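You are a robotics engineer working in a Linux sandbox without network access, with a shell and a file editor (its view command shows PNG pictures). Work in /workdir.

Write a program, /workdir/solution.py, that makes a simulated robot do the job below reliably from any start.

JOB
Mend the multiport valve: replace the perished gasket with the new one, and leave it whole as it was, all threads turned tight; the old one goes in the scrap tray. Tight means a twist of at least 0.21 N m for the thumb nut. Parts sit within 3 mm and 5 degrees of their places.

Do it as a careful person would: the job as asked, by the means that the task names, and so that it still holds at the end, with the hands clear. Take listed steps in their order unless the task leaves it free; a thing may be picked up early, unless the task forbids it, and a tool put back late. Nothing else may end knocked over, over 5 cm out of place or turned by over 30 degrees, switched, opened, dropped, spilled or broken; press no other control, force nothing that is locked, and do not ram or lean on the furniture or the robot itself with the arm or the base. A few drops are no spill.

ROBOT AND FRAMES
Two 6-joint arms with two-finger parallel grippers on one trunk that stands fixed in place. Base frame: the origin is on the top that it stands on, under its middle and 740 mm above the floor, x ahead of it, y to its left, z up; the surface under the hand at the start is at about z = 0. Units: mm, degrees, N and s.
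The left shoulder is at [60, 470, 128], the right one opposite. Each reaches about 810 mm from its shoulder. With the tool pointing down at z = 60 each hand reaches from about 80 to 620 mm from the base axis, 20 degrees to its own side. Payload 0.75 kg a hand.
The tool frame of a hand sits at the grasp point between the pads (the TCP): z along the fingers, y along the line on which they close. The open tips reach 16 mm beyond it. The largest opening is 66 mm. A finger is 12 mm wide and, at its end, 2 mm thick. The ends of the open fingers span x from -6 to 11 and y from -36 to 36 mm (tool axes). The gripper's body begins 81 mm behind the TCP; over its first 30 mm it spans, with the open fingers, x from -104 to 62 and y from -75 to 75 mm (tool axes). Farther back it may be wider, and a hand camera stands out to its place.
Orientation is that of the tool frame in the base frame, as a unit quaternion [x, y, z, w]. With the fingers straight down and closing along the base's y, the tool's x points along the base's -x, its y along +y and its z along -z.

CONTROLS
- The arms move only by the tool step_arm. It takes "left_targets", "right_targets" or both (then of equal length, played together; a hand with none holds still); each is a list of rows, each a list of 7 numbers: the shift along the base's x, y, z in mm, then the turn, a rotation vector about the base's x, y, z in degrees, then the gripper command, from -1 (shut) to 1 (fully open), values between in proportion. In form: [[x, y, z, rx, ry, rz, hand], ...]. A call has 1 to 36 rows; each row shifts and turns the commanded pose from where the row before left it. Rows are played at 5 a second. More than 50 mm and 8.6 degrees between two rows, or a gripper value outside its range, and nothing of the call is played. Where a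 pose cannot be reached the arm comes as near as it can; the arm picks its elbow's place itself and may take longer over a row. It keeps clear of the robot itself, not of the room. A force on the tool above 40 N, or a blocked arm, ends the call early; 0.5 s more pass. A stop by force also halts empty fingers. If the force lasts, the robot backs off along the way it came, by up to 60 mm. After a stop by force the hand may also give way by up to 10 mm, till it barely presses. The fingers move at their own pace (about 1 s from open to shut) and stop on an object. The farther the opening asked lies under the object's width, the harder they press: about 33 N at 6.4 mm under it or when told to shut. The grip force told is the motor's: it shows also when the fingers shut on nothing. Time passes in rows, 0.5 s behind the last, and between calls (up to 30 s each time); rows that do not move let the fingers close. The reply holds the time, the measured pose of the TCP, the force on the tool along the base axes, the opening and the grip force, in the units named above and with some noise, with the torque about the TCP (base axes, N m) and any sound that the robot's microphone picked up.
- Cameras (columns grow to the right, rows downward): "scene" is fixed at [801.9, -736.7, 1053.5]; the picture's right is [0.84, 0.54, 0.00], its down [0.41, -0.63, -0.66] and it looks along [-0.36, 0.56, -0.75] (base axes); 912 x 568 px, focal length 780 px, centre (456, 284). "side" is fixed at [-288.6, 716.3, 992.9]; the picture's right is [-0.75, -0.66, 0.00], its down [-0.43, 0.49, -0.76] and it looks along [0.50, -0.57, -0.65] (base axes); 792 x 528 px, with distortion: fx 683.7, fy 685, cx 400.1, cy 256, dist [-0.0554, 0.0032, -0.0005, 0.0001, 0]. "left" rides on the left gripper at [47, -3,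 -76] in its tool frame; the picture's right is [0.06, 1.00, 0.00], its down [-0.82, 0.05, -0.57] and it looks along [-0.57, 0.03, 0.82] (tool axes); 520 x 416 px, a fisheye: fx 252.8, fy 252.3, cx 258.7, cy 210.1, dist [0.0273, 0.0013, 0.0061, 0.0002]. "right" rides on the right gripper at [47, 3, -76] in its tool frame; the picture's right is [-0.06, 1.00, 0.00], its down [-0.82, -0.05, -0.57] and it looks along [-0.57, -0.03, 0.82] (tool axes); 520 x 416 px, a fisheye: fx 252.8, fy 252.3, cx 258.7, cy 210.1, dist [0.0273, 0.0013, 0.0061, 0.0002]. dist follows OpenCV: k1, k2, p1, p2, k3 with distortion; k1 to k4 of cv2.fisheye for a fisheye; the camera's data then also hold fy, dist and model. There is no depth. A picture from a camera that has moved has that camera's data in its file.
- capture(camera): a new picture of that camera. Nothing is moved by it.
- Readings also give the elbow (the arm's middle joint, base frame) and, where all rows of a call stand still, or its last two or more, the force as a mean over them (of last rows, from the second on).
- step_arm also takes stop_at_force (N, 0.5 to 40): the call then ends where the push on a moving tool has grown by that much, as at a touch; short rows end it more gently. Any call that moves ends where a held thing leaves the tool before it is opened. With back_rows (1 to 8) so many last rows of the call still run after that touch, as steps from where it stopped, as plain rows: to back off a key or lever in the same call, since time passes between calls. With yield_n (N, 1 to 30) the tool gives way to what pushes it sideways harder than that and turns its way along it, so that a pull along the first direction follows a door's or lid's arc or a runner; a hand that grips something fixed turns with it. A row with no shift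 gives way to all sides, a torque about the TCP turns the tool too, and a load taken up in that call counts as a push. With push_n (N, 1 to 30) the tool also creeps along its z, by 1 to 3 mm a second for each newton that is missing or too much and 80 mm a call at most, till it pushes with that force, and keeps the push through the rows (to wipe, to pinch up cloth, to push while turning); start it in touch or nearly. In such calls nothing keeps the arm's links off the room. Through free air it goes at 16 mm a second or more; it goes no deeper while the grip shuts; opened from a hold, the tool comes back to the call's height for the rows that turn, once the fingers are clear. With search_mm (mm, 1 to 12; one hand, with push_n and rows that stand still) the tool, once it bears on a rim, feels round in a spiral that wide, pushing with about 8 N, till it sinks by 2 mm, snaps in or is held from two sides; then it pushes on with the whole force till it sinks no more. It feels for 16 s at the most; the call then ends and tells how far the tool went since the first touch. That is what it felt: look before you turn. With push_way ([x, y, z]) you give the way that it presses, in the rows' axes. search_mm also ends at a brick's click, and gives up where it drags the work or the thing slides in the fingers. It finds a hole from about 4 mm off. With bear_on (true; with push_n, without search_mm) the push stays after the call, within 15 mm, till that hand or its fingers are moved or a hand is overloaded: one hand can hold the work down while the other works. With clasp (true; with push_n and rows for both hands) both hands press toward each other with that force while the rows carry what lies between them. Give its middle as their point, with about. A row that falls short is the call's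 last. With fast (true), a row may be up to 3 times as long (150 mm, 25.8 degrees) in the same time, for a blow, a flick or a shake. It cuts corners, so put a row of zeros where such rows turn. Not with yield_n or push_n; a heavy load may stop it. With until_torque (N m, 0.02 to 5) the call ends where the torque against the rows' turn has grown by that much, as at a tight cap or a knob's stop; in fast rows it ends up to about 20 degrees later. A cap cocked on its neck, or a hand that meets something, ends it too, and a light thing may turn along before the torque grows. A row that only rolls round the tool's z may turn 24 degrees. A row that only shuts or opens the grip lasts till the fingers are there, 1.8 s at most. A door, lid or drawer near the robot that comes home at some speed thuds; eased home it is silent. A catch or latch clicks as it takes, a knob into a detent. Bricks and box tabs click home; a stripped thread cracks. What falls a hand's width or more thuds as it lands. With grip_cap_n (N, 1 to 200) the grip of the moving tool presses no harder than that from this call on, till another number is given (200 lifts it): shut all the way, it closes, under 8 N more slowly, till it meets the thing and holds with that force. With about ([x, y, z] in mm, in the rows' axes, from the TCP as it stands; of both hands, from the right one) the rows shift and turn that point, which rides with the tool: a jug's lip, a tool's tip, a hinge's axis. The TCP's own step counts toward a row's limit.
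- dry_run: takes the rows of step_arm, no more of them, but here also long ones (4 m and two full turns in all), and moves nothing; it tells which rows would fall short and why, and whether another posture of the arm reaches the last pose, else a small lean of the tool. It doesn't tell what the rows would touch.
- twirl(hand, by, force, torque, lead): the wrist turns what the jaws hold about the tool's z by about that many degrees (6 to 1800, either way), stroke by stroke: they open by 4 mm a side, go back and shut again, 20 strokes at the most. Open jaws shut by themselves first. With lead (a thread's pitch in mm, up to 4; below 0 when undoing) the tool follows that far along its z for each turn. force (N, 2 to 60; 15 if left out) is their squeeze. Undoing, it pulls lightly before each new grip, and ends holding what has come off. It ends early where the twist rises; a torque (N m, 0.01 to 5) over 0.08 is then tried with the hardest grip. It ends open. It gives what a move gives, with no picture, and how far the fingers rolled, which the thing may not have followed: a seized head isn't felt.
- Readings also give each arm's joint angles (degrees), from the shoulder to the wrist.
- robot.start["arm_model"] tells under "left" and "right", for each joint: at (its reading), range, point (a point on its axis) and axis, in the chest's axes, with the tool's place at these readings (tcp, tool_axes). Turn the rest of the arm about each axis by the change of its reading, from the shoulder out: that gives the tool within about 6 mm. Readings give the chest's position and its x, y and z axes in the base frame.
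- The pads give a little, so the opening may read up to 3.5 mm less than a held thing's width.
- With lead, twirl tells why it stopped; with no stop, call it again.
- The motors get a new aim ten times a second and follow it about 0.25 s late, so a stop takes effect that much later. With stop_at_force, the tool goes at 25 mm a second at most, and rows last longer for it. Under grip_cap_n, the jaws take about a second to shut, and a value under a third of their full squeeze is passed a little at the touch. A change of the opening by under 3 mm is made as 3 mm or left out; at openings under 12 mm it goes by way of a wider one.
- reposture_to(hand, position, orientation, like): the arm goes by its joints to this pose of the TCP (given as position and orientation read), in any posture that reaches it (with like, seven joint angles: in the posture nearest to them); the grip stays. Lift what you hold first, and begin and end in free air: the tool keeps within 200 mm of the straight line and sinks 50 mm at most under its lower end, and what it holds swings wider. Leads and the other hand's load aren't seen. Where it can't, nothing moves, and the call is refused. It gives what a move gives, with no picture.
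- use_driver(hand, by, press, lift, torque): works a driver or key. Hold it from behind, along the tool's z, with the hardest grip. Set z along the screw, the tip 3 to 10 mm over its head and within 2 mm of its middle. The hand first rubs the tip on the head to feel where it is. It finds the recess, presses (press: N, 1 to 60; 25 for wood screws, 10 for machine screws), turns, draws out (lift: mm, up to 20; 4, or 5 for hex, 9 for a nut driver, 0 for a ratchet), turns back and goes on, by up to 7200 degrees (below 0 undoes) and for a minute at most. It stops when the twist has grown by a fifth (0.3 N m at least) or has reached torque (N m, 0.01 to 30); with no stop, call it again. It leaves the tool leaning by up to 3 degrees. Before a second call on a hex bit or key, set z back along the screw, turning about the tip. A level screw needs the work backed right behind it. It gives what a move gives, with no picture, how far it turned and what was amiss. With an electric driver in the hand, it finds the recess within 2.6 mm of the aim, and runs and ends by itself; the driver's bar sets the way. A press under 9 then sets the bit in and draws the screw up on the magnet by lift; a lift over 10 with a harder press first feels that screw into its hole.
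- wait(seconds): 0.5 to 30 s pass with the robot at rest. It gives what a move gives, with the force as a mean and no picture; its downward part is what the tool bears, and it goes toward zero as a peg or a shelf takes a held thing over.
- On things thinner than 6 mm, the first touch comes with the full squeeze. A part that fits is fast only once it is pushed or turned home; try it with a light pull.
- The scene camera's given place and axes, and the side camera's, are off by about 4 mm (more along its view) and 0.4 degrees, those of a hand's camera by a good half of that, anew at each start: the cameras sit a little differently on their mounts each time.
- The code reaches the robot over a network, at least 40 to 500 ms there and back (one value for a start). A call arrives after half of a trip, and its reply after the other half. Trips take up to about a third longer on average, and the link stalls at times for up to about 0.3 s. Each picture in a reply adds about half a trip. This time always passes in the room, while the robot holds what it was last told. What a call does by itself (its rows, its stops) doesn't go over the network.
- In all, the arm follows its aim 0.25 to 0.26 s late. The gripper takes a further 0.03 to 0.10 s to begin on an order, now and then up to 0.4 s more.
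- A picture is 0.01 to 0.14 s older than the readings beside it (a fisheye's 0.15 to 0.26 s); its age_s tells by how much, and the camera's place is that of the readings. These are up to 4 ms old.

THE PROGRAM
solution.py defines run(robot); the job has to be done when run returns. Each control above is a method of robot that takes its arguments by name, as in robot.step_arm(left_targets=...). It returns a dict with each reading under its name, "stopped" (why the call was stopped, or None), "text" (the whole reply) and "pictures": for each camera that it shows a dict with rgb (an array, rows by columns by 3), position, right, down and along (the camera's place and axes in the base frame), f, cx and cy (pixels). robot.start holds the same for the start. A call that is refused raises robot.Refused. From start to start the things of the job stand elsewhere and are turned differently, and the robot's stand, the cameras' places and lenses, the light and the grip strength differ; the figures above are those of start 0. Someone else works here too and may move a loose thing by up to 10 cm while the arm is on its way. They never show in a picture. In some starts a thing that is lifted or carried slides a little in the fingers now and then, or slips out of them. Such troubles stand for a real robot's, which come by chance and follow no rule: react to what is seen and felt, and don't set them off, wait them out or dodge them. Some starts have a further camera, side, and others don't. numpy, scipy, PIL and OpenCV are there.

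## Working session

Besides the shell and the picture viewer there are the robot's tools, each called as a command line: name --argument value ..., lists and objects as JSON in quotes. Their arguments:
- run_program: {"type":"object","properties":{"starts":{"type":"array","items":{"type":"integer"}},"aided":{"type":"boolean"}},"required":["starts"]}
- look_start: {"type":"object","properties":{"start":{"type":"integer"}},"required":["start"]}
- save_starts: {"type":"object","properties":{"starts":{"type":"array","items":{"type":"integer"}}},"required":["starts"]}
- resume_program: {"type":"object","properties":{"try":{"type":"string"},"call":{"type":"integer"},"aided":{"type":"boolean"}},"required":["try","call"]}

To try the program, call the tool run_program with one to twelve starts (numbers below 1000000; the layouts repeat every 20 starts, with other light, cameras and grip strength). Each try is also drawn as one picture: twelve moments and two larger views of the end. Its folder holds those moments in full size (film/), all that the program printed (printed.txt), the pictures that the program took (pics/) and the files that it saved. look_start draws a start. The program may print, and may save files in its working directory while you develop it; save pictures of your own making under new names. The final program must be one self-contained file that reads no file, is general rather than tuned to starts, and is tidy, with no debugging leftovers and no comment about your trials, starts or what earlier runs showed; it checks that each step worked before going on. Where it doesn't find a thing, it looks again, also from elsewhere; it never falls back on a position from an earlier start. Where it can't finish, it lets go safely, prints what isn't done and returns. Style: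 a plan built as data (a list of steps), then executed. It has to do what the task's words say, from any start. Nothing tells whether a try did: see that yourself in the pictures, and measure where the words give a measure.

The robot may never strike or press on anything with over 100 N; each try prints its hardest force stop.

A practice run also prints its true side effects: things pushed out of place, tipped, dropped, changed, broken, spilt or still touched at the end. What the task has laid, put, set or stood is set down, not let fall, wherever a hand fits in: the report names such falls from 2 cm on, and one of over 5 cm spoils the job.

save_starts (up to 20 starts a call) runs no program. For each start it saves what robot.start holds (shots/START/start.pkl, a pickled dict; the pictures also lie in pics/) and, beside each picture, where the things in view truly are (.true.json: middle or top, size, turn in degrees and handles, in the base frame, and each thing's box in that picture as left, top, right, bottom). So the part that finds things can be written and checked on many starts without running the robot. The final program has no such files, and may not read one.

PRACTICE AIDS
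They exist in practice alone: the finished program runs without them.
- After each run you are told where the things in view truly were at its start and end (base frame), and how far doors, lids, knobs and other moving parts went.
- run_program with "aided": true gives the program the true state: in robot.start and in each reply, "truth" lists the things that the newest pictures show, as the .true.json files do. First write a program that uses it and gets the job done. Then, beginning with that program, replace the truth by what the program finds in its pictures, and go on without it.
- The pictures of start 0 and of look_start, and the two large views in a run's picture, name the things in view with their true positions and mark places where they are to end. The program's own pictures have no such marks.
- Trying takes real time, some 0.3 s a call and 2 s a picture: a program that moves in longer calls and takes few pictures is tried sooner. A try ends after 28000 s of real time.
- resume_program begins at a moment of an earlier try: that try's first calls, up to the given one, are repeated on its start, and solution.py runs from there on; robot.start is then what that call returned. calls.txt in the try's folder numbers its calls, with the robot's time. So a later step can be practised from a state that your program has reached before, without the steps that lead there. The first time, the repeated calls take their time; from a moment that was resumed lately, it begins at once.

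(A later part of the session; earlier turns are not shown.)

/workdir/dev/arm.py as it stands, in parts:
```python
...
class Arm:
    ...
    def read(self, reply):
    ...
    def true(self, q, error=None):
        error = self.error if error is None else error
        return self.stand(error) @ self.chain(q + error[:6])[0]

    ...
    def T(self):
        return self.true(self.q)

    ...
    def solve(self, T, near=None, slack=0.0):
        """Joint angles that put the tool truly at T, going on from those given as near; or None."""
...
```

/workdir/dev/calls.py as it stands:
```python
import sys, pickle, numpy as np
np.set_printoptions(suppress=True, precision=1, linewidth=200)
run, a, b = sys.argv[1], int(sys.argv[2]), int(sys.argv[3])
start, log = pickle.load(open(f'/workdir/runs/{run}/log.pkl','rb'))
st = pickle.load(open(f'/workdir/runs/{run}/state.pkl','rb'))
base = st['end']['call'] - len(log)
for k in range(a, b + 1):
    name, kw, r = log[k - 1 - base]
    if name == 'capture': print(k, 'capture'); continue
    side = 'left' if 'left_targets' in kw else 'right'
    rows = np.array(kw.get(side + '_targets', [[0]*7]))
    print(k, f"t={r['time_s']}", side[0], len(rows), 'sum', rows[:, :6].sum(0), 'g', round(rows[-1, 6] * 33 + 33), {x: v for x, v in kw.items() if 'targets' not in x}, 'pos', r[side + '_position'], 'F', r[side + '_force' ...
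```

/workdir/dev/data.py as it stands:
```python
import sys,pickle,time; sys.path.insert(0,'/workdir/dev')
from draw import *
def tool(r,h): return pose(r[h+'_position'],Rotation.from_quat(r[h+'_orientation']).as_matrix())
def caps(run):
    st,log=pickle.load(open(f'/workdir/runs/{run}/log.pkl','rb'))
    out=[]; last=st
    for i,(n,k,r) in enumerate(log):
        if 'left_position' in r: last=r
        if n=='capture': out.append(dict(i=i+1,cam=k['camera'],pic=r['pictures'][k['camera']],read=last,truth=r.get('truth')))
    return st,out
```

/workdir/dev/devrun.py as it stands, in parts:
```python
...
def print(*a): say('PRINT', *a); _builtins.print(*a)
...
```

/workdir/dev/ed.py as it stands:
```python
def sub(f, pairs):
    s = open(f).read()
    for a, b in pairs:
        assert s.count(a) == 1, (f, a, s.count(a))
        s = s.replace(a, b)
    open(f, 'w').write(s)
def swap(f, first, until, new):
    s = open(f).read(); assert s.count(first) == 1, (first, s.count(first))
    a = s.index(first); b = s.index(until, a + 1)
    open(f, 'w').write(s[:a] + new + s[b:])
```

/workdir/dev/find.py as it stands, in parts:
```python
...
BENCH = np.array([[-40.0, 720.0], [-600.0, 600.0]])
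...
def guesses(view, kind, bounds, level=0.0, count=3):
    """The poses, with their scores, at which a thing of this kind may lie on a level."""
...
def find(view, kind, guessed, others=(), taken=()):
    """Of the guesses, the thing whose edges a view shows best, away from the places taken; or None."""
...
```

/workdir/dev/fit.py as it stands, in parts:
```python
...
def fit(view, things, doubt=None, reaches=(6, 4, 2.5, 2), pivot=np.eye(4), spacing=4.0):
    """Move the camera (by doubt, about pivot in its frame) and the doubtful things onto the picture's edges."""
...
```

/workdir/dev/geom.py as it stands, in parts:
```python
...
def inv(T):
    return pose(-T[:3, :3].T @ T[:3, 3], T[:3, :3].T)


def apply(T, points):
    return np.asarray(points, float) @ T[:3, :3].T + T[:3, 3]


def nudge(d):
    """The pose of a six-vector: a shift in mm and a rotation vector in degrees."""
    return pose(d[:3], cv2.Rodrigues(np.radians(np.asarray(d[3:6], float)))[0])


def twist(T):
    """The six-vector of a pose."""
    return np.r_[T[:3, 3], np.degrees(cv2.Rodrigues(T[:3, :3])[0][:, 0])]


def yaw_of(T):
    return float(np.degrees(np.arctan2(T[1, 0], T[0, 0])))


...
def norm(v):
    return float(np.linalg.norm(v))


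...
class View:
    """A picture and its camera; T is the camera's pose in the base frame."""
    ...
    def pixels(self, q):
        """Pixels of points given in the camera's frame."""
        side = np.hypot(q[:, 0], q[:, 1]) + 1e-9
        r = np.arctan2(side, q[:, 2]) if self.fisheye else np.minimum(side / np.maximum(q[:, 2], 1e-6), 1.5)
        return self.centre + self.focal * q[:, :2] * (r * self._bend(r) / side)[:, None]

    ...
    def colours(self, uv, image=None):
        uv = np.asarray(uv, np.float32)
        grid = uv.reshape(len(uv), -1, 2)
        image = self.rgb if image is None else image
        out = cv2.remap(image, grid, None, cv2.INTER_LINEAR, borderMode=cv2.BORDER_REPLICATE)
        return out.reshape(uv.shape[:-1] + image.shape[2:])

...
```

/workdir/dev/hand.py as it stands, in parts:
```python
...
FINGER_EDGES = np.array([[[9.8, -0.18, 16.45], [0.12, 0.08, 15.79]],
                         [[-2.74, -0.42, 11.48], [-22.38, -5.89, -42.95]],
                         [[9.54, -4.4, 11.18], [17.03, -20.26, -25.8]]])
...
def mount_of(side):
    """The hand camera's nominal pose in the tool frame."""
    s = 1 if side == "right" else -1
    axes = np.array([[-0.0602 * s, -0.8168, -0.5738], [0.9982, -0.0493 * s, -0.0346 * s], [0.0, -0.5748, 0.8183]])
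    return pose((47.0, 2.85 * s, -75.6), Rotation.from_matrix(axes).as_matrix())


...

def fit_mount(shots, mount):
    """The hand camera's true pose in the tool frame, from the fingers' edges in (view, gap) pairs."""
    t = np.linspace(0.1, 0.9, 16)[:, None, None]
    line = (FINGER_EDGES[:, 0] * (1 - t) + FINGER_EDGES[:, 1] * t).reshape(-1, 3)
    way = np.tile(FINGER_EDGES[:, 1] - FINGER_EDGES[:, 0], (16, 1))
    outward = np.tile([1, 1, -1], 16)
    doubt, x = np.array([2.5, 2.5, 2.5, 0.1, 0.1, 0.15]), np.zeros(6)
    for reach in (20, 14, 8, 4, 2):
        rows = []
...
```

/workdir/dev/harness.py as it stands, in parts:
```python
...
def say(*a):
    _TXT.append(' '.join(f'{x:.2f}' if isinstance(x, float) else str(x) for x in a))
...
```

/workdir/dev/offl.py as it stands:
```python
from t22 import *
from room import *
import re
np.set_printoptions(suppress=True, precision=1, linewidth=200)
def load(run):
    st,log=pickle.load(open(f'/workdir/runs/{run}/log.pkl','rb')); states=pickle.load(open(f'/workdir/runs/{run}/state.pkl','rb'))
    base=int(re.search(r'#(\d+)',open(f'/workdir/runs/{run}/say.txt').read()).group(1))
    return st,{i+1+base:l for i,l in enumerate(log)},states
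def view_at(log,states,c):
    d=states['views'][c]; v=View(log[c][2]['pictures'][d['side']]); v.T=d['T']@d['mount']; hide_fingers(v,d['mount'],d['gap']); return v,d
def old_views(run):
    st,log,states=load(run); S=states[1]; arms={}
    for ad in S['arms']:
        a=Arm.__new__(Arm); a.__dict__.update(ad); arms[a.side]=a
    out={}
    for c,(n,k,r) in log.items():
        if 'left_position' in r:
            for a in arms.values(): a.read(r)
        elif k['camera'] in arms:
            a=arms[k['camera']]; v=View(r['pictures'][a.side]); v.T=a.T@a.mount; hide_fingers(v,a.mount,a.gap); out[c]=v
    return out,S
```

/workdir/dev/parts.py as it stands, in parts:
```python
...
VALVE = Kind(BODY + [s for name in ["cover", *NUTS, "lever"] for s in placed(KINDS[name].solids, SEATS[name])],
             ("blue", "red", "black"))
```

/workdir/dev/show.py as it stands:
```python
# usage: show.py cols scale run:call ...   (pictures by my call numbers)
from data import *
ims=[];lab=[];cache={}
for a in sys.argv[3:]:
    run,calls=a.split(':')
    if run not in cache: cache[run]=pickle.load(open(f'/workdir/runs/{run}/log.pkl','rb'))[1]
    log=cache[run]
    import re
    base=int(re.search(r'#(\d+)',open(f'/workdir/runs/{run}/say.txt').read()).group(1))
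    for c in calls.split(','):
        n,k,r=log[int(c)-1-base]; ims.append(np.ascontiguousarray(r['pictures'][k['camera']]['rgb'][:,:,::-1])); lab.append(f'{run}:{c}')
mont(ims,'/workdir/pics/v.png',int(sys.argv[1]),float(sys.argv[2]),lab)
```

```bash
cd /workdir/dev; cat > t32.py <<'EOF'
from offl import *
import hand, builtins
hand.say=lambda *a: print(*a)
st,log,states=load(sys.argv[1]); side=sys.argv[2]
caps=[(c,r) for c,(n,k,r) in log.items() if n=='capture' and k['camera']==side]
shots=[(View(st['pictures'][side]),66.0),(View(caps[0][1]['pictures'][side]),66.0)]
M=hand.fit_mount(shots,mount_of(side))
ims=[]
t=np.linspace(0.1,0.9,16)[:,None,None]
line=(FINGER_EDGES[:,0]*(1-t)+FINGER_EDGES[:,1]*t).reshape(-1,3)
for v,g in shots:
    im=cv2.resize(v.rgb.astype(np.uint8)[:,:,::-1],None,fx=2,fy=2)
    for MM,col in ((M,(0,255,0)),(mount_of(side),(0,0,255))):
        for s in (1,-1):
            for u in v.pixels(apply(inv(MM),(line-[0,g/2,0])*[1,s,1])): cv2.circle(im,(int(2*u[0]+.5),int(2*u[1]+.5)),1,col,-1)
    ims.append(im[300:])
cv2.imwrite('/workdir/pics/v.png',np.vstack(ims))
EOF
python3 t32.py 026_start1 right
```

```text
mount [-0.5 -2.3  3.8 -0.  -0.  -0.1] 0.4895833333333333
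```

View /workdir/pics/v.png

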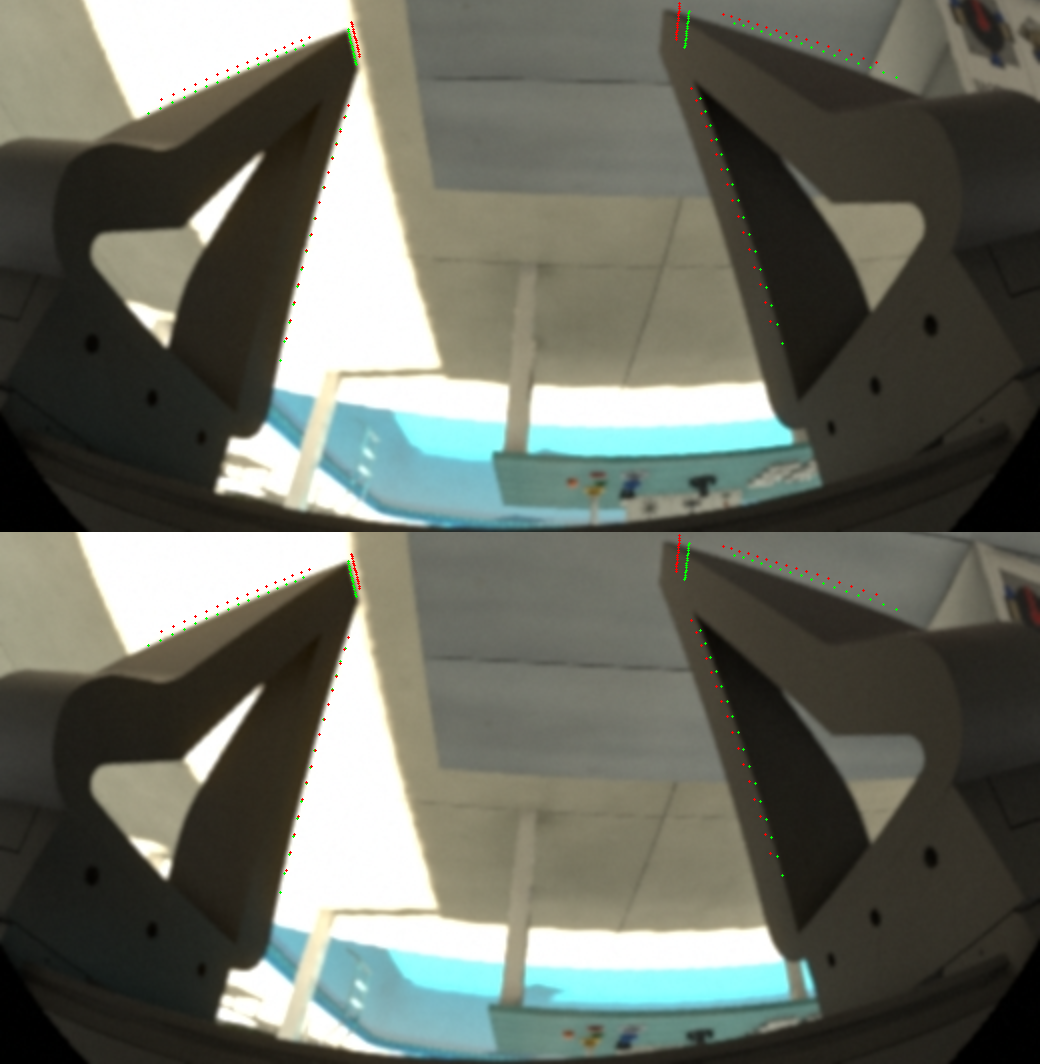

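```bash
cd /workdir/dev; cp hand.py hand_v1.py; python3 - <<'EOF'
from ed import *
s=open('hand.py').read()
i=s.index('def fit_mount')
s=s[:i]+'''def finger_edges(view, gap, mount):
    """Points on the fingers' edges in the camera's frame, and the edges' outward normals in the picture."""
    t = np.linspace(0.1, 0.9, 16)[:, None, None]
    line = (FINGER_EDGES[:, 0] * (1 - t) + FINGER_EDGES[:, 1] * t).reshape(-1, 3) - [0, gap / 2, 0]
    ahead = line + 0.002 * np.tile(FINGER_EDGES[:, 1] - FINGER_EDGES[:, 0], (16, 1))
    points, ahead = (apply(inv(mount), np.vstack([p, p * [1, -1, 1]])) for p in (line, ahead))
    way = view.pixels(ahead) - view.pixels(points)
    outward = np.r_[np.tile([1, 1, -1], 16), np.tile([-1, -1, 1], 16)]
    return points, way[:, ::-1] * [1, -1] * (outward / np.linalg.norm(way, axis=1))[:, None]


def fit_mount(shots, mount):
    """The hand camera's true pose in the tool frame, and the share of the fingers' edges that bear it out.

    Shots are pairs of a view and the fingers' gap in it. A search over all likely shifts comes before the fine fit.
    """
    shifts, score = np.reshape(np.meshgrid(*[np.arange(-8, 8.1, 0.8)] * 3), (3, -1)).T, 0.0
    for view, gap in shots:
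        points, normal = finger_edges(view, gap, mount)
        uv = view.pixels((points - shifts[:, None]).reshape(-1, 3)).reshape(len(shifts), -1, 2)
        light = np.log(view.rgb.mean(2) + 15)
        score += np.clip(view.colours(uv + 2 * normal, light) - view.colours(uv - 2 * normal, light), -0.05, 0.15).mean(1)
    doubt, x = np.array([2.5, 2.5, 2.5, 0.1, 0.1, 0.15]), np.r_[shifts[score.argmax()], 0, 0, 0]
    for reach in (4, 3, 2):
        rows, offsets = [], np.arange(-reach - 3, reach + 3.01, 0.5)
        for view, gap in shots:
            points, normal = finger_edges(view, gap, mount @ nudge(x))
            uv = view.pixels(points)
            grey = view.colours(uv[:, None] + offsets[None, :, None] * normal[:, None]).mean(2)
            slope, inner, outer = grey[:, 2:] - grey[:, :-2], grey[:, :-12], grey[:, 12:]
            k, best = np.arange(len(uv)), (slope[:, 5:-5] / (inner + 15) ** 1.5).argmax(1)
            lo, mid, hi = (slope[k, best + j] for j in (4, 5, 6))
            miss = -offsets[6:-6][best] - np.clip(0.25 * (hi - lo) / np.maximum(2 * mid - lo - hi, 1e-6), -0.5, 0.5)
            J = [((view.pixels(apply(inv(nudge(0.01 * e)), points)) - uv) * normal).sum(1) / 0.01 for e in np.eye(6)]
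            rows.append(np.c_[np.array(J).T, miss][(outer[k, best] > 1.15 * inner[k, best]) & (mid > 3)])
        rows, dx = np.vstack(rows), np.zeros(6)
        J, miss = rows[:, :6], rows[:, 6]
        for scale in np.geomspace(reach, max(0.15 * reach, 0.4), 8):
            w = 1 / (1 + ((miss + J @ dx) / scale) ** 2) ** 2 / max(scale, 0.7) ** 2
            dx = -np.linalg.solve(J.T @ (J * w[:, None]) + np.diag(doubt ** -2), J.T @ (w * miss) + x / doubt ** 2)
        x = x + dx
    return mount @ nudge(x), (np.abs(miss + J @ dx) < 0.7).sum() / (96 * len(shots))
'''
open('hand.py','w').write(s)
EOF
cat > t33.py <<'EOF'
from offl import *
import hand, hand_v1, time
hand_v1.say=lambda *a: None
for run in sys.argv[1:]:
    st,log,states=load(run)
    for side in ('left','right'):
        caps=[(c,r) for c,(n,k,r) in log.items() if n=='capture' and k['camera']==side]
        shots=[(View(st['pictures'][side]),66.0)]+[(View(r['pictures'][side]),66.0) for c,r in caps[:4]]
        out=[]; t=time.time()
        for sh in (shots[:1],shots[:2],shots[:3],shots):
            M,qu=hand.fit_mount(sh,mount_of(side)); out.append(f"{twist(inv(mount_of(side))@M)[:3]} {qu:.2f}")
        print(run[4:],side[0],' | '.join(out),'old',twist(inv(mount_of(side))@hand_v1.fit_mount(shots[:2],mount_of(side)))[:3])
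print(time.time()-t)
EOF
python3 t33.py $(cd ../runs; ls -d 026*)
```

```text
start0 l [ 3.1  1.1 -3.5] 0.98 | [ 3.1  1.1 -3.5] 0.99 | [ 3.   1.1 -3.5] 0.98 | [ 2.9  1.1 -3.5] 0.93 old [ 3.   1.1 -3.5]
start0 r [-2.9  2.9  0.7] 0.90 | [-2.9  2.8  0.7] 0.93 | [-2.8  2.8  0.7] 0.94 | [-2.7  2.8  0.7] 0.93 old [-2.9  2.8  0.7]
start1 l [-0.1  0.8  2.4] 0.93 | [-0.1  0.8  2.4] 0.96 | [-0.1  0.8  2.4] 0.93 | [-0.1  0.7  2.4] 0.93 old [-0.1  0.8  2.4]
start1 r [ 2.4 -0.4 -4.4] 1.00 | [ 2.4 -0.4 -4.4] 0.99 | [ 2.4 -0.4 -4.4] 0.99 | [ 2.4 -0.5 -4.5] 0.95 old [-0.5 -2.3  3.8]
start11 l [0.6 2.  0.9] 0.94 | [0.5 2.  0.9] 0.97 | [0.5 2.  0.9] 0.97 | [0.5 2.  0.9] 0.94 old [0.5 2.  0.9]
start11 r [-0.5  1.1  3.8] 0.97 | [-0.4  1.1  3.8] 0.97 | [-0.4  1.1  3.8] 0.96 | [-0.4  1.1  3.8] 0.95 old [-0.4  1.1  3.8]
start13 l [-0.6 -0.7  0.6] 0.97 | [-0.7 -0.7  0.5] 0.98 | [-0.7 -0.6  0.6] 0.97 | [-0.8 -0.6  0.5] 0.96 old [-0.7 -0.7  0.5]
start13 r [ 3.1 -0.4 -0.1] 0.98 | [ 3.1 -0.4 -0.1] 0.99 | [ 3.2 -0.4 -0.1] 0.98 | [ 3.2 -0.3 -0.2] 0.93 old [ 3.1 -0.4 -0.1]
start15 l [0.5 0.7 3.1] 0.98 | [0.5 0.7 3.1] 0.98 | [0.5 0.7 3.1] 0.99 | [0.5 0.7 3.1] 0.94 old [0.5 0.7 3.1]
start15 r [-2.   2.3  0. ] 0.95 | [-1.9  2.3 -0. ] 0.95 | [-1.9  2.3 -0. ] 0.95 | [-1.8  2.3 -0. ] 0.96 old [-1.9  2.3  0. ]
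start2 l [-0.5 -2.  -2.2] 0.94 | [-0.5 -2.  -2.2] 0.96 | [-0.6 -2.  -2.2] 0.94 | [-0.6 -1.9 -2.2] 0.95 old [-0.5 -2.  -2.2]
start2 r [-2.   0.4  2.8] 0.93 | [-1.9  0.4  2.8] 0.94 | [-1.9  0.4  2.8] 0.95 | [-1.8  0.4  2.8] 0.94 old [-1.9  0.4  2.8]
start3 l [-0.2  0.2 -0.8] 0.97 | [-0.2  0.3 -0.8] 0.98 | [-0.3  0.3 -0.8] 0.98 | [-0.3  0.3 -0.8] 0.96 old [-0.2  0.3 -0.8]
start3 r [-0.  -1.2 -0.2] 1.00 | [ 0.  -1.2 -0.2] 1.00 | [ 0.  -1.1 -0.2] 0.99 | [ 0.1 -1.1 -0.2] 0.97 old [ 0.  -1.2 -0.2]
start4 l [-0.4 -1.9 -5.5] 0.89 | [-0.4 -1.9 -5.5] 0.93 | [-0.4 -1.9 -5.6] 0.94 | [-0.4 -1.9 -5.6] 0.96 old [-0.4 -1.9 -5.6]
start4 r [ 0.1  1.7 -1. ] 0.98 | [ 0.2  1.6 -0.9] 0.98 | [ 0.2  1.6 -1. ] 0.97 | [ 0.2  1.6 -1. ] 0.96 old [ 0.2  1.6 -1. ]
start5 l [ 1.  -0.3 -0.5] 0.99 | [ 1.  -0.3 -0.5] 0.99 | [ 1.  -0.3 -0.5] 0.95 | [ 1.  -0.3 -0.5] 0.93 old [ 1.  -0.3 -0.5]
start5 r [-1.2  0.1 -1.3] 0.98 | [-1.2  0.1 -1.3] 0.99 | [-1.2  0.1 -1.3] 0.99 | [-1.2  0.  -1.3] 0.97 old [-1.2  0.1 -1.3]
start6 l [ 2.2 -1.3 -1.8] 1.00 | [ 2.2 -1.3 -1.8] 0.99 | [ 2.2 -1.3 -1.8] 0.98 | [ 2.2 -1.4 -1.8] 0.97 old [ 2.2 -1.3 -1.8]
start6 r [-0.5 -1.2 -0.5] 1.00 | [-0.5 -1.2 -0.5] 1.00 | [-0.4 -1.2 -0.5] 0.99 | [-0.4 -1.1 -0.5] 0.97 old [-0.4 -1.2 -0.4]
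start7 l [ 0.6  0.  -1.1] 1.00 | [ 0.5  0.  -1.1] 0.97 | [ 0.5  0.  -1.1] 0.97 | [ 0.5  0.  -1.1] 0.93 old [ 0.5  0.  -1.1]
start7 r [-0.6  0.1  3.8] 0.96 | [-0.5  0.   3.8] 0.96 | [-0.4  0.   3.8] 0.96 | [-0.3  0.   3.7] 0.93 old [-0.5  0.   3.7]
start8 l [-0.2 -0.5 -0.1] 0.81 | [-0.2 -0.5 -0.1] 0.90 | [-0.2 -0.5 -0.1] 0.92 | [-0.3 -0.5 -0. ] 0.90 old [-0.2 -0.5 -0.1]
start8 r [-0.6  1.3 -3.1] 0.81 | [-0.6  1.3 -3. ] 0.90 | [-0.5  1.3 -3. ] 0.93 | [-0.5  1.3 -3. ] 0.91 old [-0.6  1.3 -3. ]
0.8437793254852295
```

save_starts --starts '[20,21,22,23,24,25,26,27,28,29,30,31,32,33,34,35,36,37,38,39]'

```text
shots/20: start.pkl, pics/000_scene.true.json, pics/000_right.true.json, pics/000_left.true.json, pics/000_side.true.json
shots/21: start.pkl, pics/000_scene.true.json, pics/000_right.true.json, pics/000_left.true.json, pics/000_side.true.json
shots/22: start.pkl, pics/000_scene.true.json, pics/000_right.true.json, pics/000_left.true.json, pics/000_side.true.json
shots/23: start.pkl, pics/000_scene.true.json, pics/000_right.true.json, pics/000_left.true.json, pics/000_side.true.json
shots/24: start.pkl, pics/000_scene.true.json, pics/000_right.true.json, pics/000_left.true.json, pics/000_side.true.json
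shots/25: start.pkl, pics/000_scene.true.json, pics/000_right.true.json, pics/000_left.true.json, pics/000_side.true.json
shots/26: start.pkl, pics/000_scene.true.json, pics/000_right.true.json, pics/000_left.true.json, pics/000_side.true.json
shots/27: start.pkl, pics/000_scene.true.json, pics/000_right.true.json, pics/000_left.true.json, pics/000_side.true.json
shots/28: start.pkl, pics/000_scene.true.json, pics/000_right.true.json, pics/000_left.true.json, pics/000_side.true.json
shots/29: start.pkl, pics/000_scene.true.json, pics/000_right.true.json, pics/000_left.true.json, pics/000_side.true.json
shots/30: start.pkl, pics/000_scene.true.json, pics/000_right.true.json, pics/000_left.true.json, pics/000_side.true.json
shots/31: start.pkl, pics/000_scene.true.json, pics/000_right.true.json, pics/000_left.true.json, pics/000_side.true.json
shots/32: start.pkl, pics/000_scene.true.json, pics/000_right.true.json, pics/000_left.true.json, pics/000_side.true.json
shots/33: start.pkl, pics/000_scene.true.json, pics/000_right.true.json, pics/000_left.true.json, pics/000_side.true.json
shots/34: start.pkl, pics/000_scene.true.json, pics/000_right.true.json, pics/000_left.true.json, pics/000_side.true.json
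shots/35: start.pkl, pics/000_scene.true.json, pics/000_right.true.json, pics/000_left.true.json, pics/000_side.true.json
shots/36: start.pkl, pics/000_scene.true.json, pics/000_right.true.json, pics/000_left.true.json, pics/000_side.true.json
shots/37: start.pkl, pics/000_scene.true.json, pics/000_right.true.json, pics/000_left.true.json, pics/000_side.true.json
shots/38: start.pkl, pics/000_scene.true.json, pics/000_right.true.json, pics/000_left.true.json, pics/000_side.true.json
shots/39: start.pkl, pics/000_scene.true.json, pics/000_right.true.json, pics/000_left.true.json, pics/000_side.true.json
```

```bash
cd /workdir/dev; cat > t34.py <<'EOF'
from offl import *
import hand, json
qs=[]
for s in range(int(sys.argv[1]),int(sys.argv[2])):
    st=pickle.load(open(f'/workdir/shots/{s}/start.pkl','rb')); o=[]
    for side in ('left','right'):
        M,qu=hand.fit_mount([(View(st['pictures'][side]),66.0)],mount_of(side)); o.append(f"{np.abs(twist(inv(mount_of(side))@M)[:3]).max():.1f}/{qu:.2f}")
    tr=[t for t in json.load(open(f'/workdir/shots/{s}/pics/000_scene.true.json')) if 1]
    for cam in ('scene','side'):
        if cam in st['pictures']:
            v=View(st['pictures'][cam]); th=find(v,VALVE,guesses(v,VALVE,BENCH))
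            o.append(f"{cam} {th.T[:2,3].round(0)} y{yaw_of(th.T):.0f} s{th.support:.2f}" if th else cam+' none')
    print(s,*o)
EOF
python3 t34.py 0 40
```

```text
0 3.5/0.98 2.9/0.90 scene [289.   3.] y0 s0.83 side [284.   3.] y-0 s0.75
1 2.4/0.93 4.4/1.00 scene [138.  41.] y-0 s0.75 side [144.  51.] y0 s0.83
2 2.2/0.94 2.8/0.93 scene [142.   7.] y0 s0.74 side [144.  -5.] y-0 s0.73
3 0.8/0.97 1.2/1.00 scene [242.  -2.] y0 s0.84 side [237.   2.] y-0 s0.86
4 5.5/0.89 1.7/0.98 scene [191.  -0.] y-0 s0.81 side [187.  -3.] y0 s0.78
5 1.0/0.99 1.3/0.98 scene [135.  46.] y-0 s0.85 side [129.  50.] y-0 s0.81
6 2.2/1.00 1.2/1.00 scene [252.  49.] y-0 s0.82 side [239.  54.] y-0 s0.81
7 1.1/1.00 3.8/0.96 scene [281.  -3.] y-0 s0.68 side [287.   3.] y-0 s0.89
8 0.5/0.81 3.1/0.81 scene [131.  59.] y0 s0.74 side [139.  39.] y-0 s0.78
9 2.6/0.90 1.9/1.00 scene [128.  57.] y-0 s0.81 side [138.  48.] y-0 s0.77
10 1.2/1.00 3.6/0.99 scene [292.  -3.] y0 s0.78 side [292.  -2.] y0 s0.81
11 2.0/0.94 3.8/0.97 scene [289. -49.] y0 s0.70 side [287. -48.] y0 s0.82
12 4.2/0.98 2.0/0.97 scene [209.  13.] y1 s0.82 side [190.  -5.] y-0 s0.81
13 0.7/0.97 3.1/0.98 scene [244. -49.] y0 s0.72 side [250. -52.] y0 s0.70
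14 0.5/1.00 2.6/0.98 scene [240. -52.] y-0 s0.74 side [240. -46.] y-0 s0.82
15 3.1/0.98 2.3/0.95 scene [197. -43.] y0 s0.76 side [191. -49.] y-0 s0.81
16 3.2/0.94 0.7/1.00 scene [243. -42.] y-0 s0.80 side [239. -50.] y0 s0.80
17 0.5/0.94 4.9/0.97 scene [194.   3.] y0 s0.74 side [203.  -4.] y0 s0.74
18 3.6/1.00 2.7/0.93 scene [286.   3.] y0 s0.80 side [288.   1.] y0 s0.79
19 2.4/0.94 2.0/0.97 scene [234.  49.] y-0 s0.82 side [244.  49.] y0 s0.68
20 0.8/0.86 1.4/0.91 scene [294.  -2.] y0 s0.85 side [286.   4.] y-0 s0.86
21 4.1/0.99 3.3/1.00 scene [137.  56.] y0 s0.74 side [143.  49.] y0 s0.80
22 0.8/0.96 4.4/0.96 scene [143.  -5.] y0 s0.77 side [137.   5.] y-0 s0.69
23 2.0/0.98 1.4/0.98 scene [244.   6.] y-0 s0.77 side [228.  -4.] y-0 s0.78
24 3.9/0.92 2.1/1.00 scene [202.  -1.] y-0 s0.81 side [198.  11.] y-0 s0.81
25 1.0/0.96 3.0/0.99 scene [142.  52.] y0 s0.79 side [143.  47.] y0 s0.84
26 1.5/0.98 2.1/0.98 scene [242.  52.] y0 s0.82 side [242.  50.] y-0 s0.85
27 1.9/1.00 2.0/0.93 scene [298.   5.] y-0 s0.79 side [289.  -2.] y0 s0.83
28 2.3/0.94 2.0/0.99 scene [135.  42.] y-0 s0.79 side [145.  49.] y-0 s0.74
29 1.7/1.00 1.5/1.00 scene [139.  45.] y-0 s0.80 side [140.  52.] y0 s0.76
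30 4.8/0.96 1.3/0.86 scene [291.   2.] y0 s0.72 side [303.   4.] y-0 s0.69
31 2.0/0.93 1.5/0.92 scene [291. -60.] y-0 s0.78 side [292. -42.] y0 s0.75
32 4.6/0.96 2.9/0.98 scene [195.  -7.] y0 s0.81 side [191.  -4.] y0 s0.80
33 2.4/0.98 2.3/0.98 scene [242. -43.] y0 s0.79 side [235. -52.] y0 s0.86
34 2.2/1.00 2.6/0.99 scene [227. -46.] y-0 s0.72 side [240. -54.] y0 s0.82
35 2.3/0.94 3.0/0.97 scene [200. -43.] y-0 s0.80 side [192. -45.] y-0 s0.83
36 1.1/0.99 2.5/0.98 scene [239. -45.] y-0 s0.81 side [238. -47.] y-0 s0.86
37 4.0/0.98 1.1/1.00 scene [193.   3.] y-0 s0.85 side [193.   2.] y-0 s0.80
38 2.9/0.89 2.0/0.90 scene [293.   7.] y0 s0.82 side [292.  -1.] y-0 s0.83
39 1.6/0.97 2.9/0.98 scene [236.  50.] y-0 s0.66 side [241.  52.] y0 s0.82
```

```bash
cd /workdir; grep -n "PRINT" -B12 runs/026_start6/say.txt | head -24 | cut -c1-220; grep -n "nut 2" runs/026_start6/say.txt | grep -v "look" | cut -c1-200 | head -20; grep "^V\|spot" runs/026_start6/say.txt | cut -c1-200
```

```text
296-#469 t=1217    swing shut yaw 255 turns -0.09 tq -0.25 off [-0.5 -0.9  1.7 -0.2  0.3  0. ] gap 27.60 F [-3.5, 6.0, -0.4] STOP
297-#470 t=1218    swing shut yaw 250 turns -0.10 tq 0.37 off [-0.6 -1.   1.4 -0.3 -0.1 -0. ] gap 27.60 F [-7.7, 10.8, -7.5] 
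298-#472 t=1222    swing open yaw 307 turns -0.10 tq -0.05 off [ -1.8   2.7 -12.2   0.9   1.3  -0. ] gap 41.60 F [-1.4, 2.9, -3.6] 
299-#475 t=1226 look left arm [ 0.  -0.1  0.1  0.  -0.  -0. ] cover:184/0.89 rotor:47/0.82 old gasket:15/1.00 nut 1:68/0.88 nut 2:57/0.95 nut 3:27/0.92 tray:47/0.76 body:108/0.78
300-       nut 1 moved [-0.2  0.3  0.2  0.   0.2 -0. ] at [336.1  55.8  81.2] y-0 t0.1 true [324, 50, 104] y96 t0 err [12.2  5.8  0.2]
301-screwed nut 1 -0.10 0.22 True
302-==== step 16 fit_in ('nut 2',) #475 t=1226 real 748 cpu 39
303-wide nut 2 0.00 0.00
304-#477 t=1231 look left arm [-0.1  0.3  0.2  0.1  0.2 -0. ] nut 2:0/0.00 body:68/0.55
305-       nut 2 moved [ 0.  -0.2 -0.  -0.1 -0.1 -0. ] at [418.8 179.6  -0.2] y0 t0.6 true [476, 256, 23] y-53 t180 err [-57.5 -76.4  -0.2]
306-#479 t=1234 look left arm [-0.2  0.1 -0.  -0.  -0.  -0. ] cover:126/0.79 rotor:22/0.98 nut 1:36/0.87 body:106/0.73
307-#479 t=1234 spot nut 2 [488.1 261.5  46.3] y180 t180 40 0.91 0.42 true [476, 256, 23] y-53 t180 err [12.1  5.6  0.3]
308:PRINT fit_in nut 2: no grasp takes the nut 2 to its place
309:PRINT fit_in nut 2: no grasp takes the nut 2 to its place
310:PRINT fit_in nut 2: no grasp takes the nut 2 to its place
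311:PRINT fit_in nut 2: no grasp takes the nut 2 to its place
312:PRINT fit_in nut 2: no grasp takes the nut 2 to its place
313:PRINT Not done from step 16
70:==== step 4 unscrew ('nut 2',) #111 t=305 real 199 cpu 13
72:       nut 2 moved [-0.2  0.5  0.3  0.2 -0.   0.1] at [216.9 132.4  81.3] y-0 t0.1 true [204, 126, 104] y0 t0 err [12.9  6.4  0.3]
88:==== step 5 park ('nut 2',) #146 t=466 real 284 cpu 14
90:       nut 2 moved [ 0.   0.2  0.1  0.1 -0.   0. ] at [217.1 132.1  87.1] y-0 t0.0 true [205, 126, 110] y144 t0 err [12.1  6.1  0.1]
91:#152 t=474 took nut 2 left T [218.9 129.5 131.5] head -60 lean 0 q [ 65.   6. 102.   3.  75.   5.] gap 27.60
93:       nut 2 moved [-0.1  0.9  0.2  0.5  0.1 -0. ] at [216.8 132.6 128.1] y-0 t0.3 true [205, 126, 151] y144 t0 err [11.8  6.5  0.1]
95:       nut 2 moved [ 1.  -0.3 -0.7 -0.4 -1.4  0.1] at [416.9 180.9  40.3] y0 t1.3 true [404, 175, 64] y144 t0 err [12.4  6.1 -0.7]
102:       nut 2 moved [-0.5  0.2  0.2  0.2 -0.1  0.1] at [418.8 179.7  -0.2] y0 t0.6 true [406, 174, 23] y144 t0 err [12.5  5.7 -0.2]
302:==== step 16 fit_in ('nut 2',) #475 t=1226 real 748 cpu 39
303:wide nut 2 0.00 0.00
305:       nut 2 moved [ 0.  -0.2 -0.  -0.1 -0.1 -0. ] at [418.8 179.6  -0.2] y0 t0.6 true [476, 256, 23] y-53 t180 err [-57.5 -76.4  -0.2]
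307:#479 t=1234 spot nut 2 [488.1 261.5  46.3] y180 t180 40 0.91 0.42 true [476, 256, 23] y-53 t180 err [12.1  5.6  0.3]
308:PRINT fit_in nut 2: no grasp takes the nut 2 to its place
309:PRINT fit_in nut 2: no grasp takes the nut 2 to its place
310:PRINT fit_in nut 2: no grasp takes the nut 2 to its place
311:PRINT fit_in nut 2: no grasp takes the nut 2 to its place
312:PRINT fit_in nut 2: no grasp takes the nut 2 to its place
#13 t=27 spot new gasket [345.  347.3  10.2] y62 t0 156 0.83 0.22 true [330, 341, 16] y-10 t0 err [15.   6.3 -1.8]
#13 t=27 spot tray none
#15 t=31 spot tray none
#17 t=35 spot tray none
#27 t=62 spot tray [ 210.6 -203.    -1.1] y57 t0 100 0.95 0.56 true [200, -208, 16] y-33 t0 err [10.5  5.  -1.1]
V [252.4  55.7   0. ] -0.19 leaflet fixed 1.297039 0.00 unseen [array([ 0.2,  0.4,  0.4, -2.6, -2.5,  0.9,  5.5,  4.6,  3.4, -0. , -0.2, -0.7]), array([-0. ,  0.3, -0.7, -1.8, -0.7,  1.4,  3.9,  7.6, 
#479 t=1234 spot nut 2 [488.1 261.5  46.3] y180 t180 40 0.91 0.42 true [476, 256, 23] y-53 t180 err [12.1  5.6  0.3]
```

```bash
cd /workdir/dev; cat > tr.py <<'EOF'
# usage: tr.py RUN name   -> changes in the truth
import pickle,sys,re,numpy as np
run=sys.argv[1]
st,log=pickle.load(open(f'/workdir/runs/{run}/log.pkl','rb'))
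base=int(re.search(r'#(\d+)',open(f'/workdir/runs/{run}/say.txt').read()).group(1))
seen=[]
for i,(n,k,r) in enumerate(log):
    for t in r.get('truth') or []:
        if sys.argv[2] in t['name']:
            key=(tuple(np.round(t['centre'])),round(t['tilt']))
            if not any(np.abs(np.array(key[0])-s[0]).max()<3 and abs(key[1]-s[1])<3 for s in seen):
                seen.append(key); print(i+1+base,t['name'],t['centre'],t['yaw'],t['tilt'])
            elif len(sys.argv)>3 and n=='capture' and np.abs(np.array(key[0][:2])-eval(sys.argv[3])).max()<4: print('  still',i+1+base)
EOF
python3 tr.py 026_start6 nut "(406,174)"; grep "====" ../runs/026_start6/say.txt | cut -c1-60 | tr '\n' ';'; cat ../runs/026_start6/printed.txt | tail -20
```

```text
1 thumb nut [324.0, 50.0, 104.0] -90.0 0
1 thumb nut [205.0, 126.0, 104.0] -90.0 0
1 thumb nut [205.0, -26.0, 104.0] -90.0 0
66 thumb nut [324.0, 50.0, 107.0] 124.0 0
79 thumb nut [324.0, 50.0, 110.0] 84.0 0
97 thumb nut [325.0, 49.0, 118.0] 57.0 0
98 thumb nut [325.0, 49.0, 152.0] 57.0 0
100 thumb nut [331.0, 209.0, 61.0] 57.0 1
102 thumb nut [326.0, 213.0, 27.0] 57.0 1
103 thumb nut [329.0, 210.0, 27.0] 57.0 1
104 thumb nut [329.0, 211.0, 24.0] 57.0 1
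124 thumb nut [204.0, 126.0, 107.0] 124.0 0
138 thumb nut [204.0, 126.0, 110.0] 85.0 0
153 thumb nut [204.0, 127.0, 117.0] 54.0 0
154 thumb nut [205.0, 126.0, 151.0] 54.0 0
156 thumb nut [404.0, 175.0, 64.0] 54.0 0
  still 157
158 thumb nut [404.0, 176.0, 24.0] 54.0 2
159 thumb nut [407.0, 173.0, 26.0] 54.0 1
  still 167
  still 169
180 thumb nut [205.0, -26.0, 107.0] 124.0 0
193 thumb nut [204.0, -26.0, 110.0] 87.0 0
200 thumb nut [205.0, -26.0, 113.0] 57.0 1
  still 206
212 thumb nut [205.0, -26.0, 118.0] 59.0 1
213 thumb nut [204.0, -26.0, 153.0] 59.0 1
  still 214
215 thumb nut [350.0, -105.0, 61.0] 14.0 0
  still 216
217 thumb nut [349.0, -102.0, 26.0] 14.0 0
219 thumb nut [351.0, -103.0, 23.0] 14.0 1
  still 225
  still 228
  still 234
  still 236
  still 246
  still 248
  still 257
  still 259
  still 269
  still 272
  still 279
  still 281
  still 282
  still 292
  still 295
  still 302
  still 304
  still 306
  still 316
  still 331
  still 333
  still 343
  still 345
  still 347
  still 361
  still 363
  still 373
  still 375
  still 377
  still 386
  still 400
  still 402
  still 412
413 thumb nut [322.0, 48.0, 151.0] 41.0 1
  still 414
415 thumb nut [324.0, 52.0, 117.0] 42.0 1
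  still 416
417 thumb nut [325.0, 47.0, 121.0] 42.0 1
424 thumb nut [324.0, 49.0, 114.0] 42.0 0
  still 432
  still 434
  still 475
476 thumb nut [476.0, 256.0, 23.0] -143.0 180
==== step 0 survey () #0 t=0 real 0 cpu 0;==== step 1 park ('lever',) #31 t=69 real 52 cpu 8;==== step 2 unscrew ('nut 1',) #51 t=104 real 81 cpu 10;==== step 3 park ('nut 1',) #87 t=268 real 176 cpu 11;==== step 4 unscrew ('nut 2',) #111 t=305 real 199 cpu 13;==== step 5 park ('nut 2',) #146 t=466 real 284 cpu 14;==== step 6 unscrew ('nut 3',) #167 t=497 real 303 cpu 16;==== step 7 park ('nut 3',) #203 t=661 real 388 cpu 17;==== step 8 park ('cover',) #225 t=701 real 411 cpu 20;==== step 9 park ('rotor',) #246 t=745 real 443 cpu 22;==== step 10 scrap ('old gasket',) #269 t=786 real 467 cpu 2;==== step 11 fit_in ('new gasket',) #292 t=826 real 496 cpu ;==== step 12 fit_in ('rotor',) #331 t=888 real 539 cpu 28;==== step 13 fit_in ('cover',) #361 t=938 real 572 cpu 30;==== step 14 fit_in ('nut 1',) #400 t=1004 real 628 cpu 33;==== step 15 screw ('nut 1',) #432 t=1055 real 656 cpu 37;==== step 16 fit_in ('nut 2',) #475 t=1226 real 748 cpu 39;fit_in nut 2: no grasp takes the nut 2 to its place
fit_in nut 2: no grasp takes the nut 2 to its place
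fit_in nut 2: no grasp takes the nut 2 to its place
fit_in nut 2: no grasp takes the nut 2 to its place
fit_in nut 2: no grasp takes the nut 2 to its place
Not done from step 16
```

View /workdir/runs/026_start6/film.png

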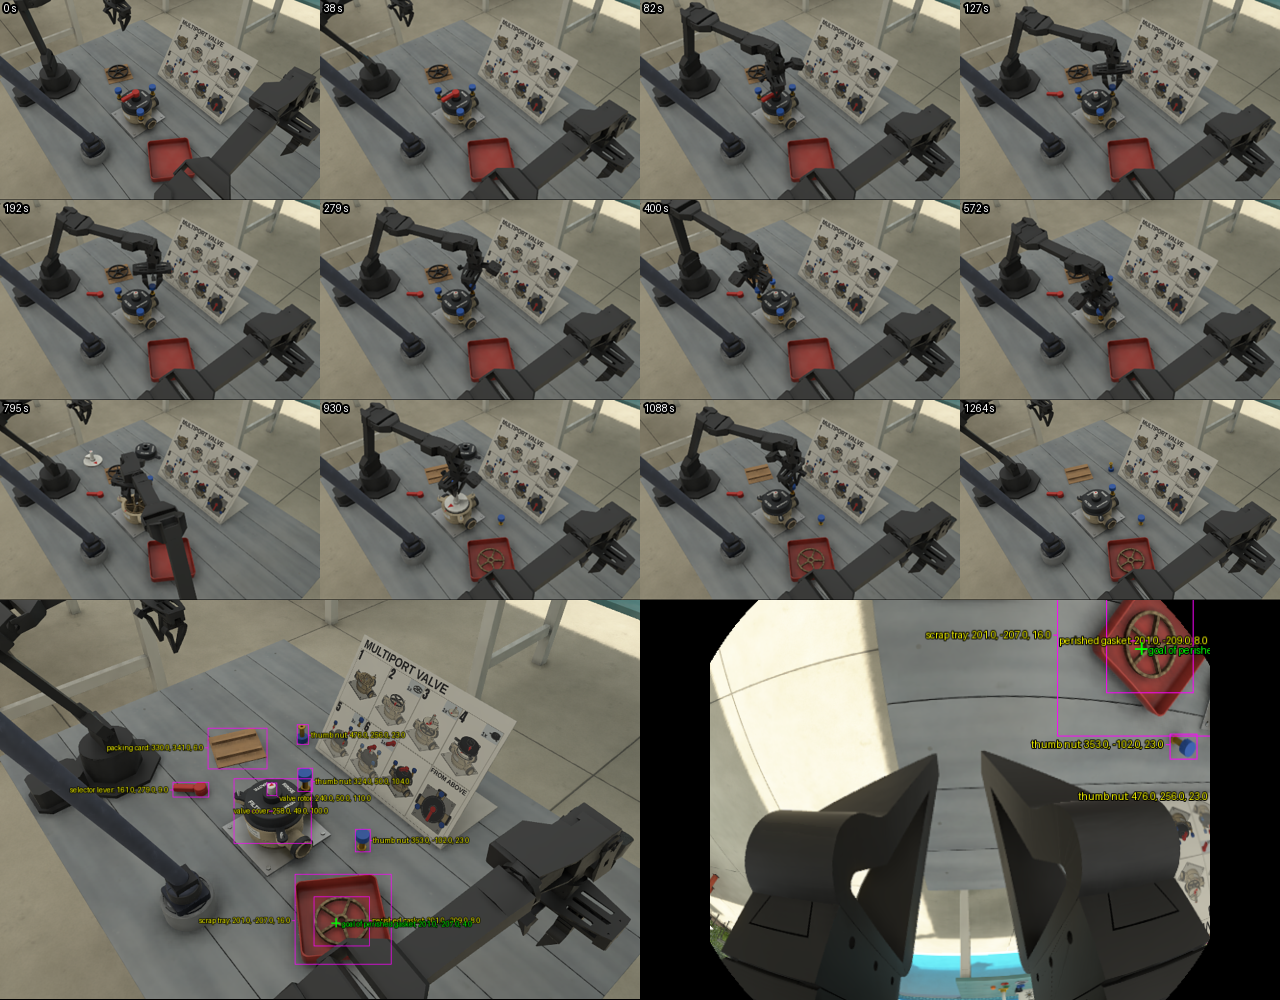

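```bash
cd /workdir/dev; python3 calls.py 026_start6 472 478 | cut -c1-220; python3 - <<'EOF'
from offl import *
st,log,states=load('026_start6')
n,k,r=log[476]; print(np.round(np.array(k['left_targets']),1)); print(r['text'][:900])
print(log[474][2]['left_position'],log[474][2]['left_orientation'],log[474][2]['left_joint angles'])
EOF
sed -n '/476/,+2p' ../runs/026_start6/calls.txt | tail -5 | cut -c1-200; python3 show.py 2 1.0 026_start6:475,477
```

```text
472 t=1221.6 l 9 sum [-1.1 -3.2  9.5  0.6  1.5 54.6] g 42 {} pos [326.7, 55.1, 140.0] F [-1.4, 2.9, -3.6] gap 41.6 0.0  
473 t=1223.0 l 3 sum [ -1.2   4.1 -23.3   1.9   2.1  -1.8] g 42 {} pos [324.1, 56.6, 127.1] F [-0.2, 0.4, 3.0] gap 41.6 0.0  
474 t=1225.6 l 9 sum [ 1.2  0.8 51.1 -1.8 -1.1 -0.8] g 42 {} pos [324.4, 58.1, 160.2] F [2.4, -2.1, -4.3] gap 41.6 0.2  
475 capture
476 t=1230.6 l 13 sum [ 84.2 120.3 -80.1   0.3  -0.9  11.1] g 42 {} pos [407.7, 178.8, 87.6] F [8.6, -6.6, -0.1] gap 41.6 0.0  
477 capture
478 t=1234.5 l 10 sum [ -5.5   2.8 159.1  -0.6   0.4   4.2] g 66 {} pos [407.0, 180.7, 243.8] F [0.5, -0.9, -4.0] gap 65.5 0.0  
[[  0.5  -0.8 -10.6   1.    0.7   0.    0.3]
 [  0.3  -0.3   8.1   0.2   0.1  -0.1   0.3]
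 [ -0.1   0.3  15.9   0.   -0.   -0.2   0.3]
 [ -0.3   0.5   9.    0.   -0.   -0.1   0.3]
 [ 18.9  18.1 -10.7  -0.8  -0.9   2.    0.3]
 [ 16.2  15.7 -17.   -0.1  -0.1   1.8   0.3]
 [  9.4  10.9 -10.9  -0.   -0.1   1.1   0.3]
 [ 11.4  15.5 -14.5  -0.   -0.1   1.5   0.3]
 [ 13.7  23.7 -20.5  -0.   -0.2   2.1   0.3]
 [ 12.   29.5 -23.5  -0.   -0.2   2.4   0.3]
 [  2.2   7.2  -5.5   0.   -0.    0.6   0.3]
 [  0.    0.    0.    0.    0.    0.    0.3]
 [  0.    0.    0.    0.    0.    0.    0.3]]
time_s: 1230.6
left_position: [407.7, 178.8, 87.6]
left_orientation: [0.379, 0.925, -0.015, -0.017]
left_force: [8.6, -6.6, -0.1]
left_mean force: [8.53, -6.99, -0.84]
left_torque: [0.14, 0.22, -0.03]
left_finger_gap: 41.6
left_finger_force: 0.0
left_joint angles: [39.0, 23.3, 0.0, 84.8, 2.3, 73.4, -6.3]
left_elbow: [195.1, 361.1, 380.0]
right_position: [280.4, -491.7, 263.1]
right_orientation: [-0.016, 1.0, 0.015, 0.004]
right_force: [-0.3, 0.0, 0.5]
right_mean force: [-0.17, -0.09, -0.03]
right_torque: [0.01, -0.02, -0.01]
right_finger_gap: 18.2
right_finger_force: 0.1
right_joint angles: [-7.2, -25.8, 0.0, 108.4, 1.7, 97.2, -8.8]
right_elbow: [-16.1, -460.1, 424.0]
left joints allow a turn about the tool's z of: [170.0, -180.0]
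chest position: [0.0, -0.1, 128.0]
chest axes: [[1.0, 0.0, 0.0], [0.0, 1.0, 0.0], [0.0, 0.0, 1.0]]
[324.4, 58.1, 160.2] [0.463, 0.886, -0.012, -0.028] [56.2, 28.8, 0.0, 61.7, 2.7, 91.7, 1.0]
154 478.6 s step_arm
155 478.9 s capture
476 1230.6 s step_arm
477 1230.8 s capture
478 1234.5 s step_arm
```

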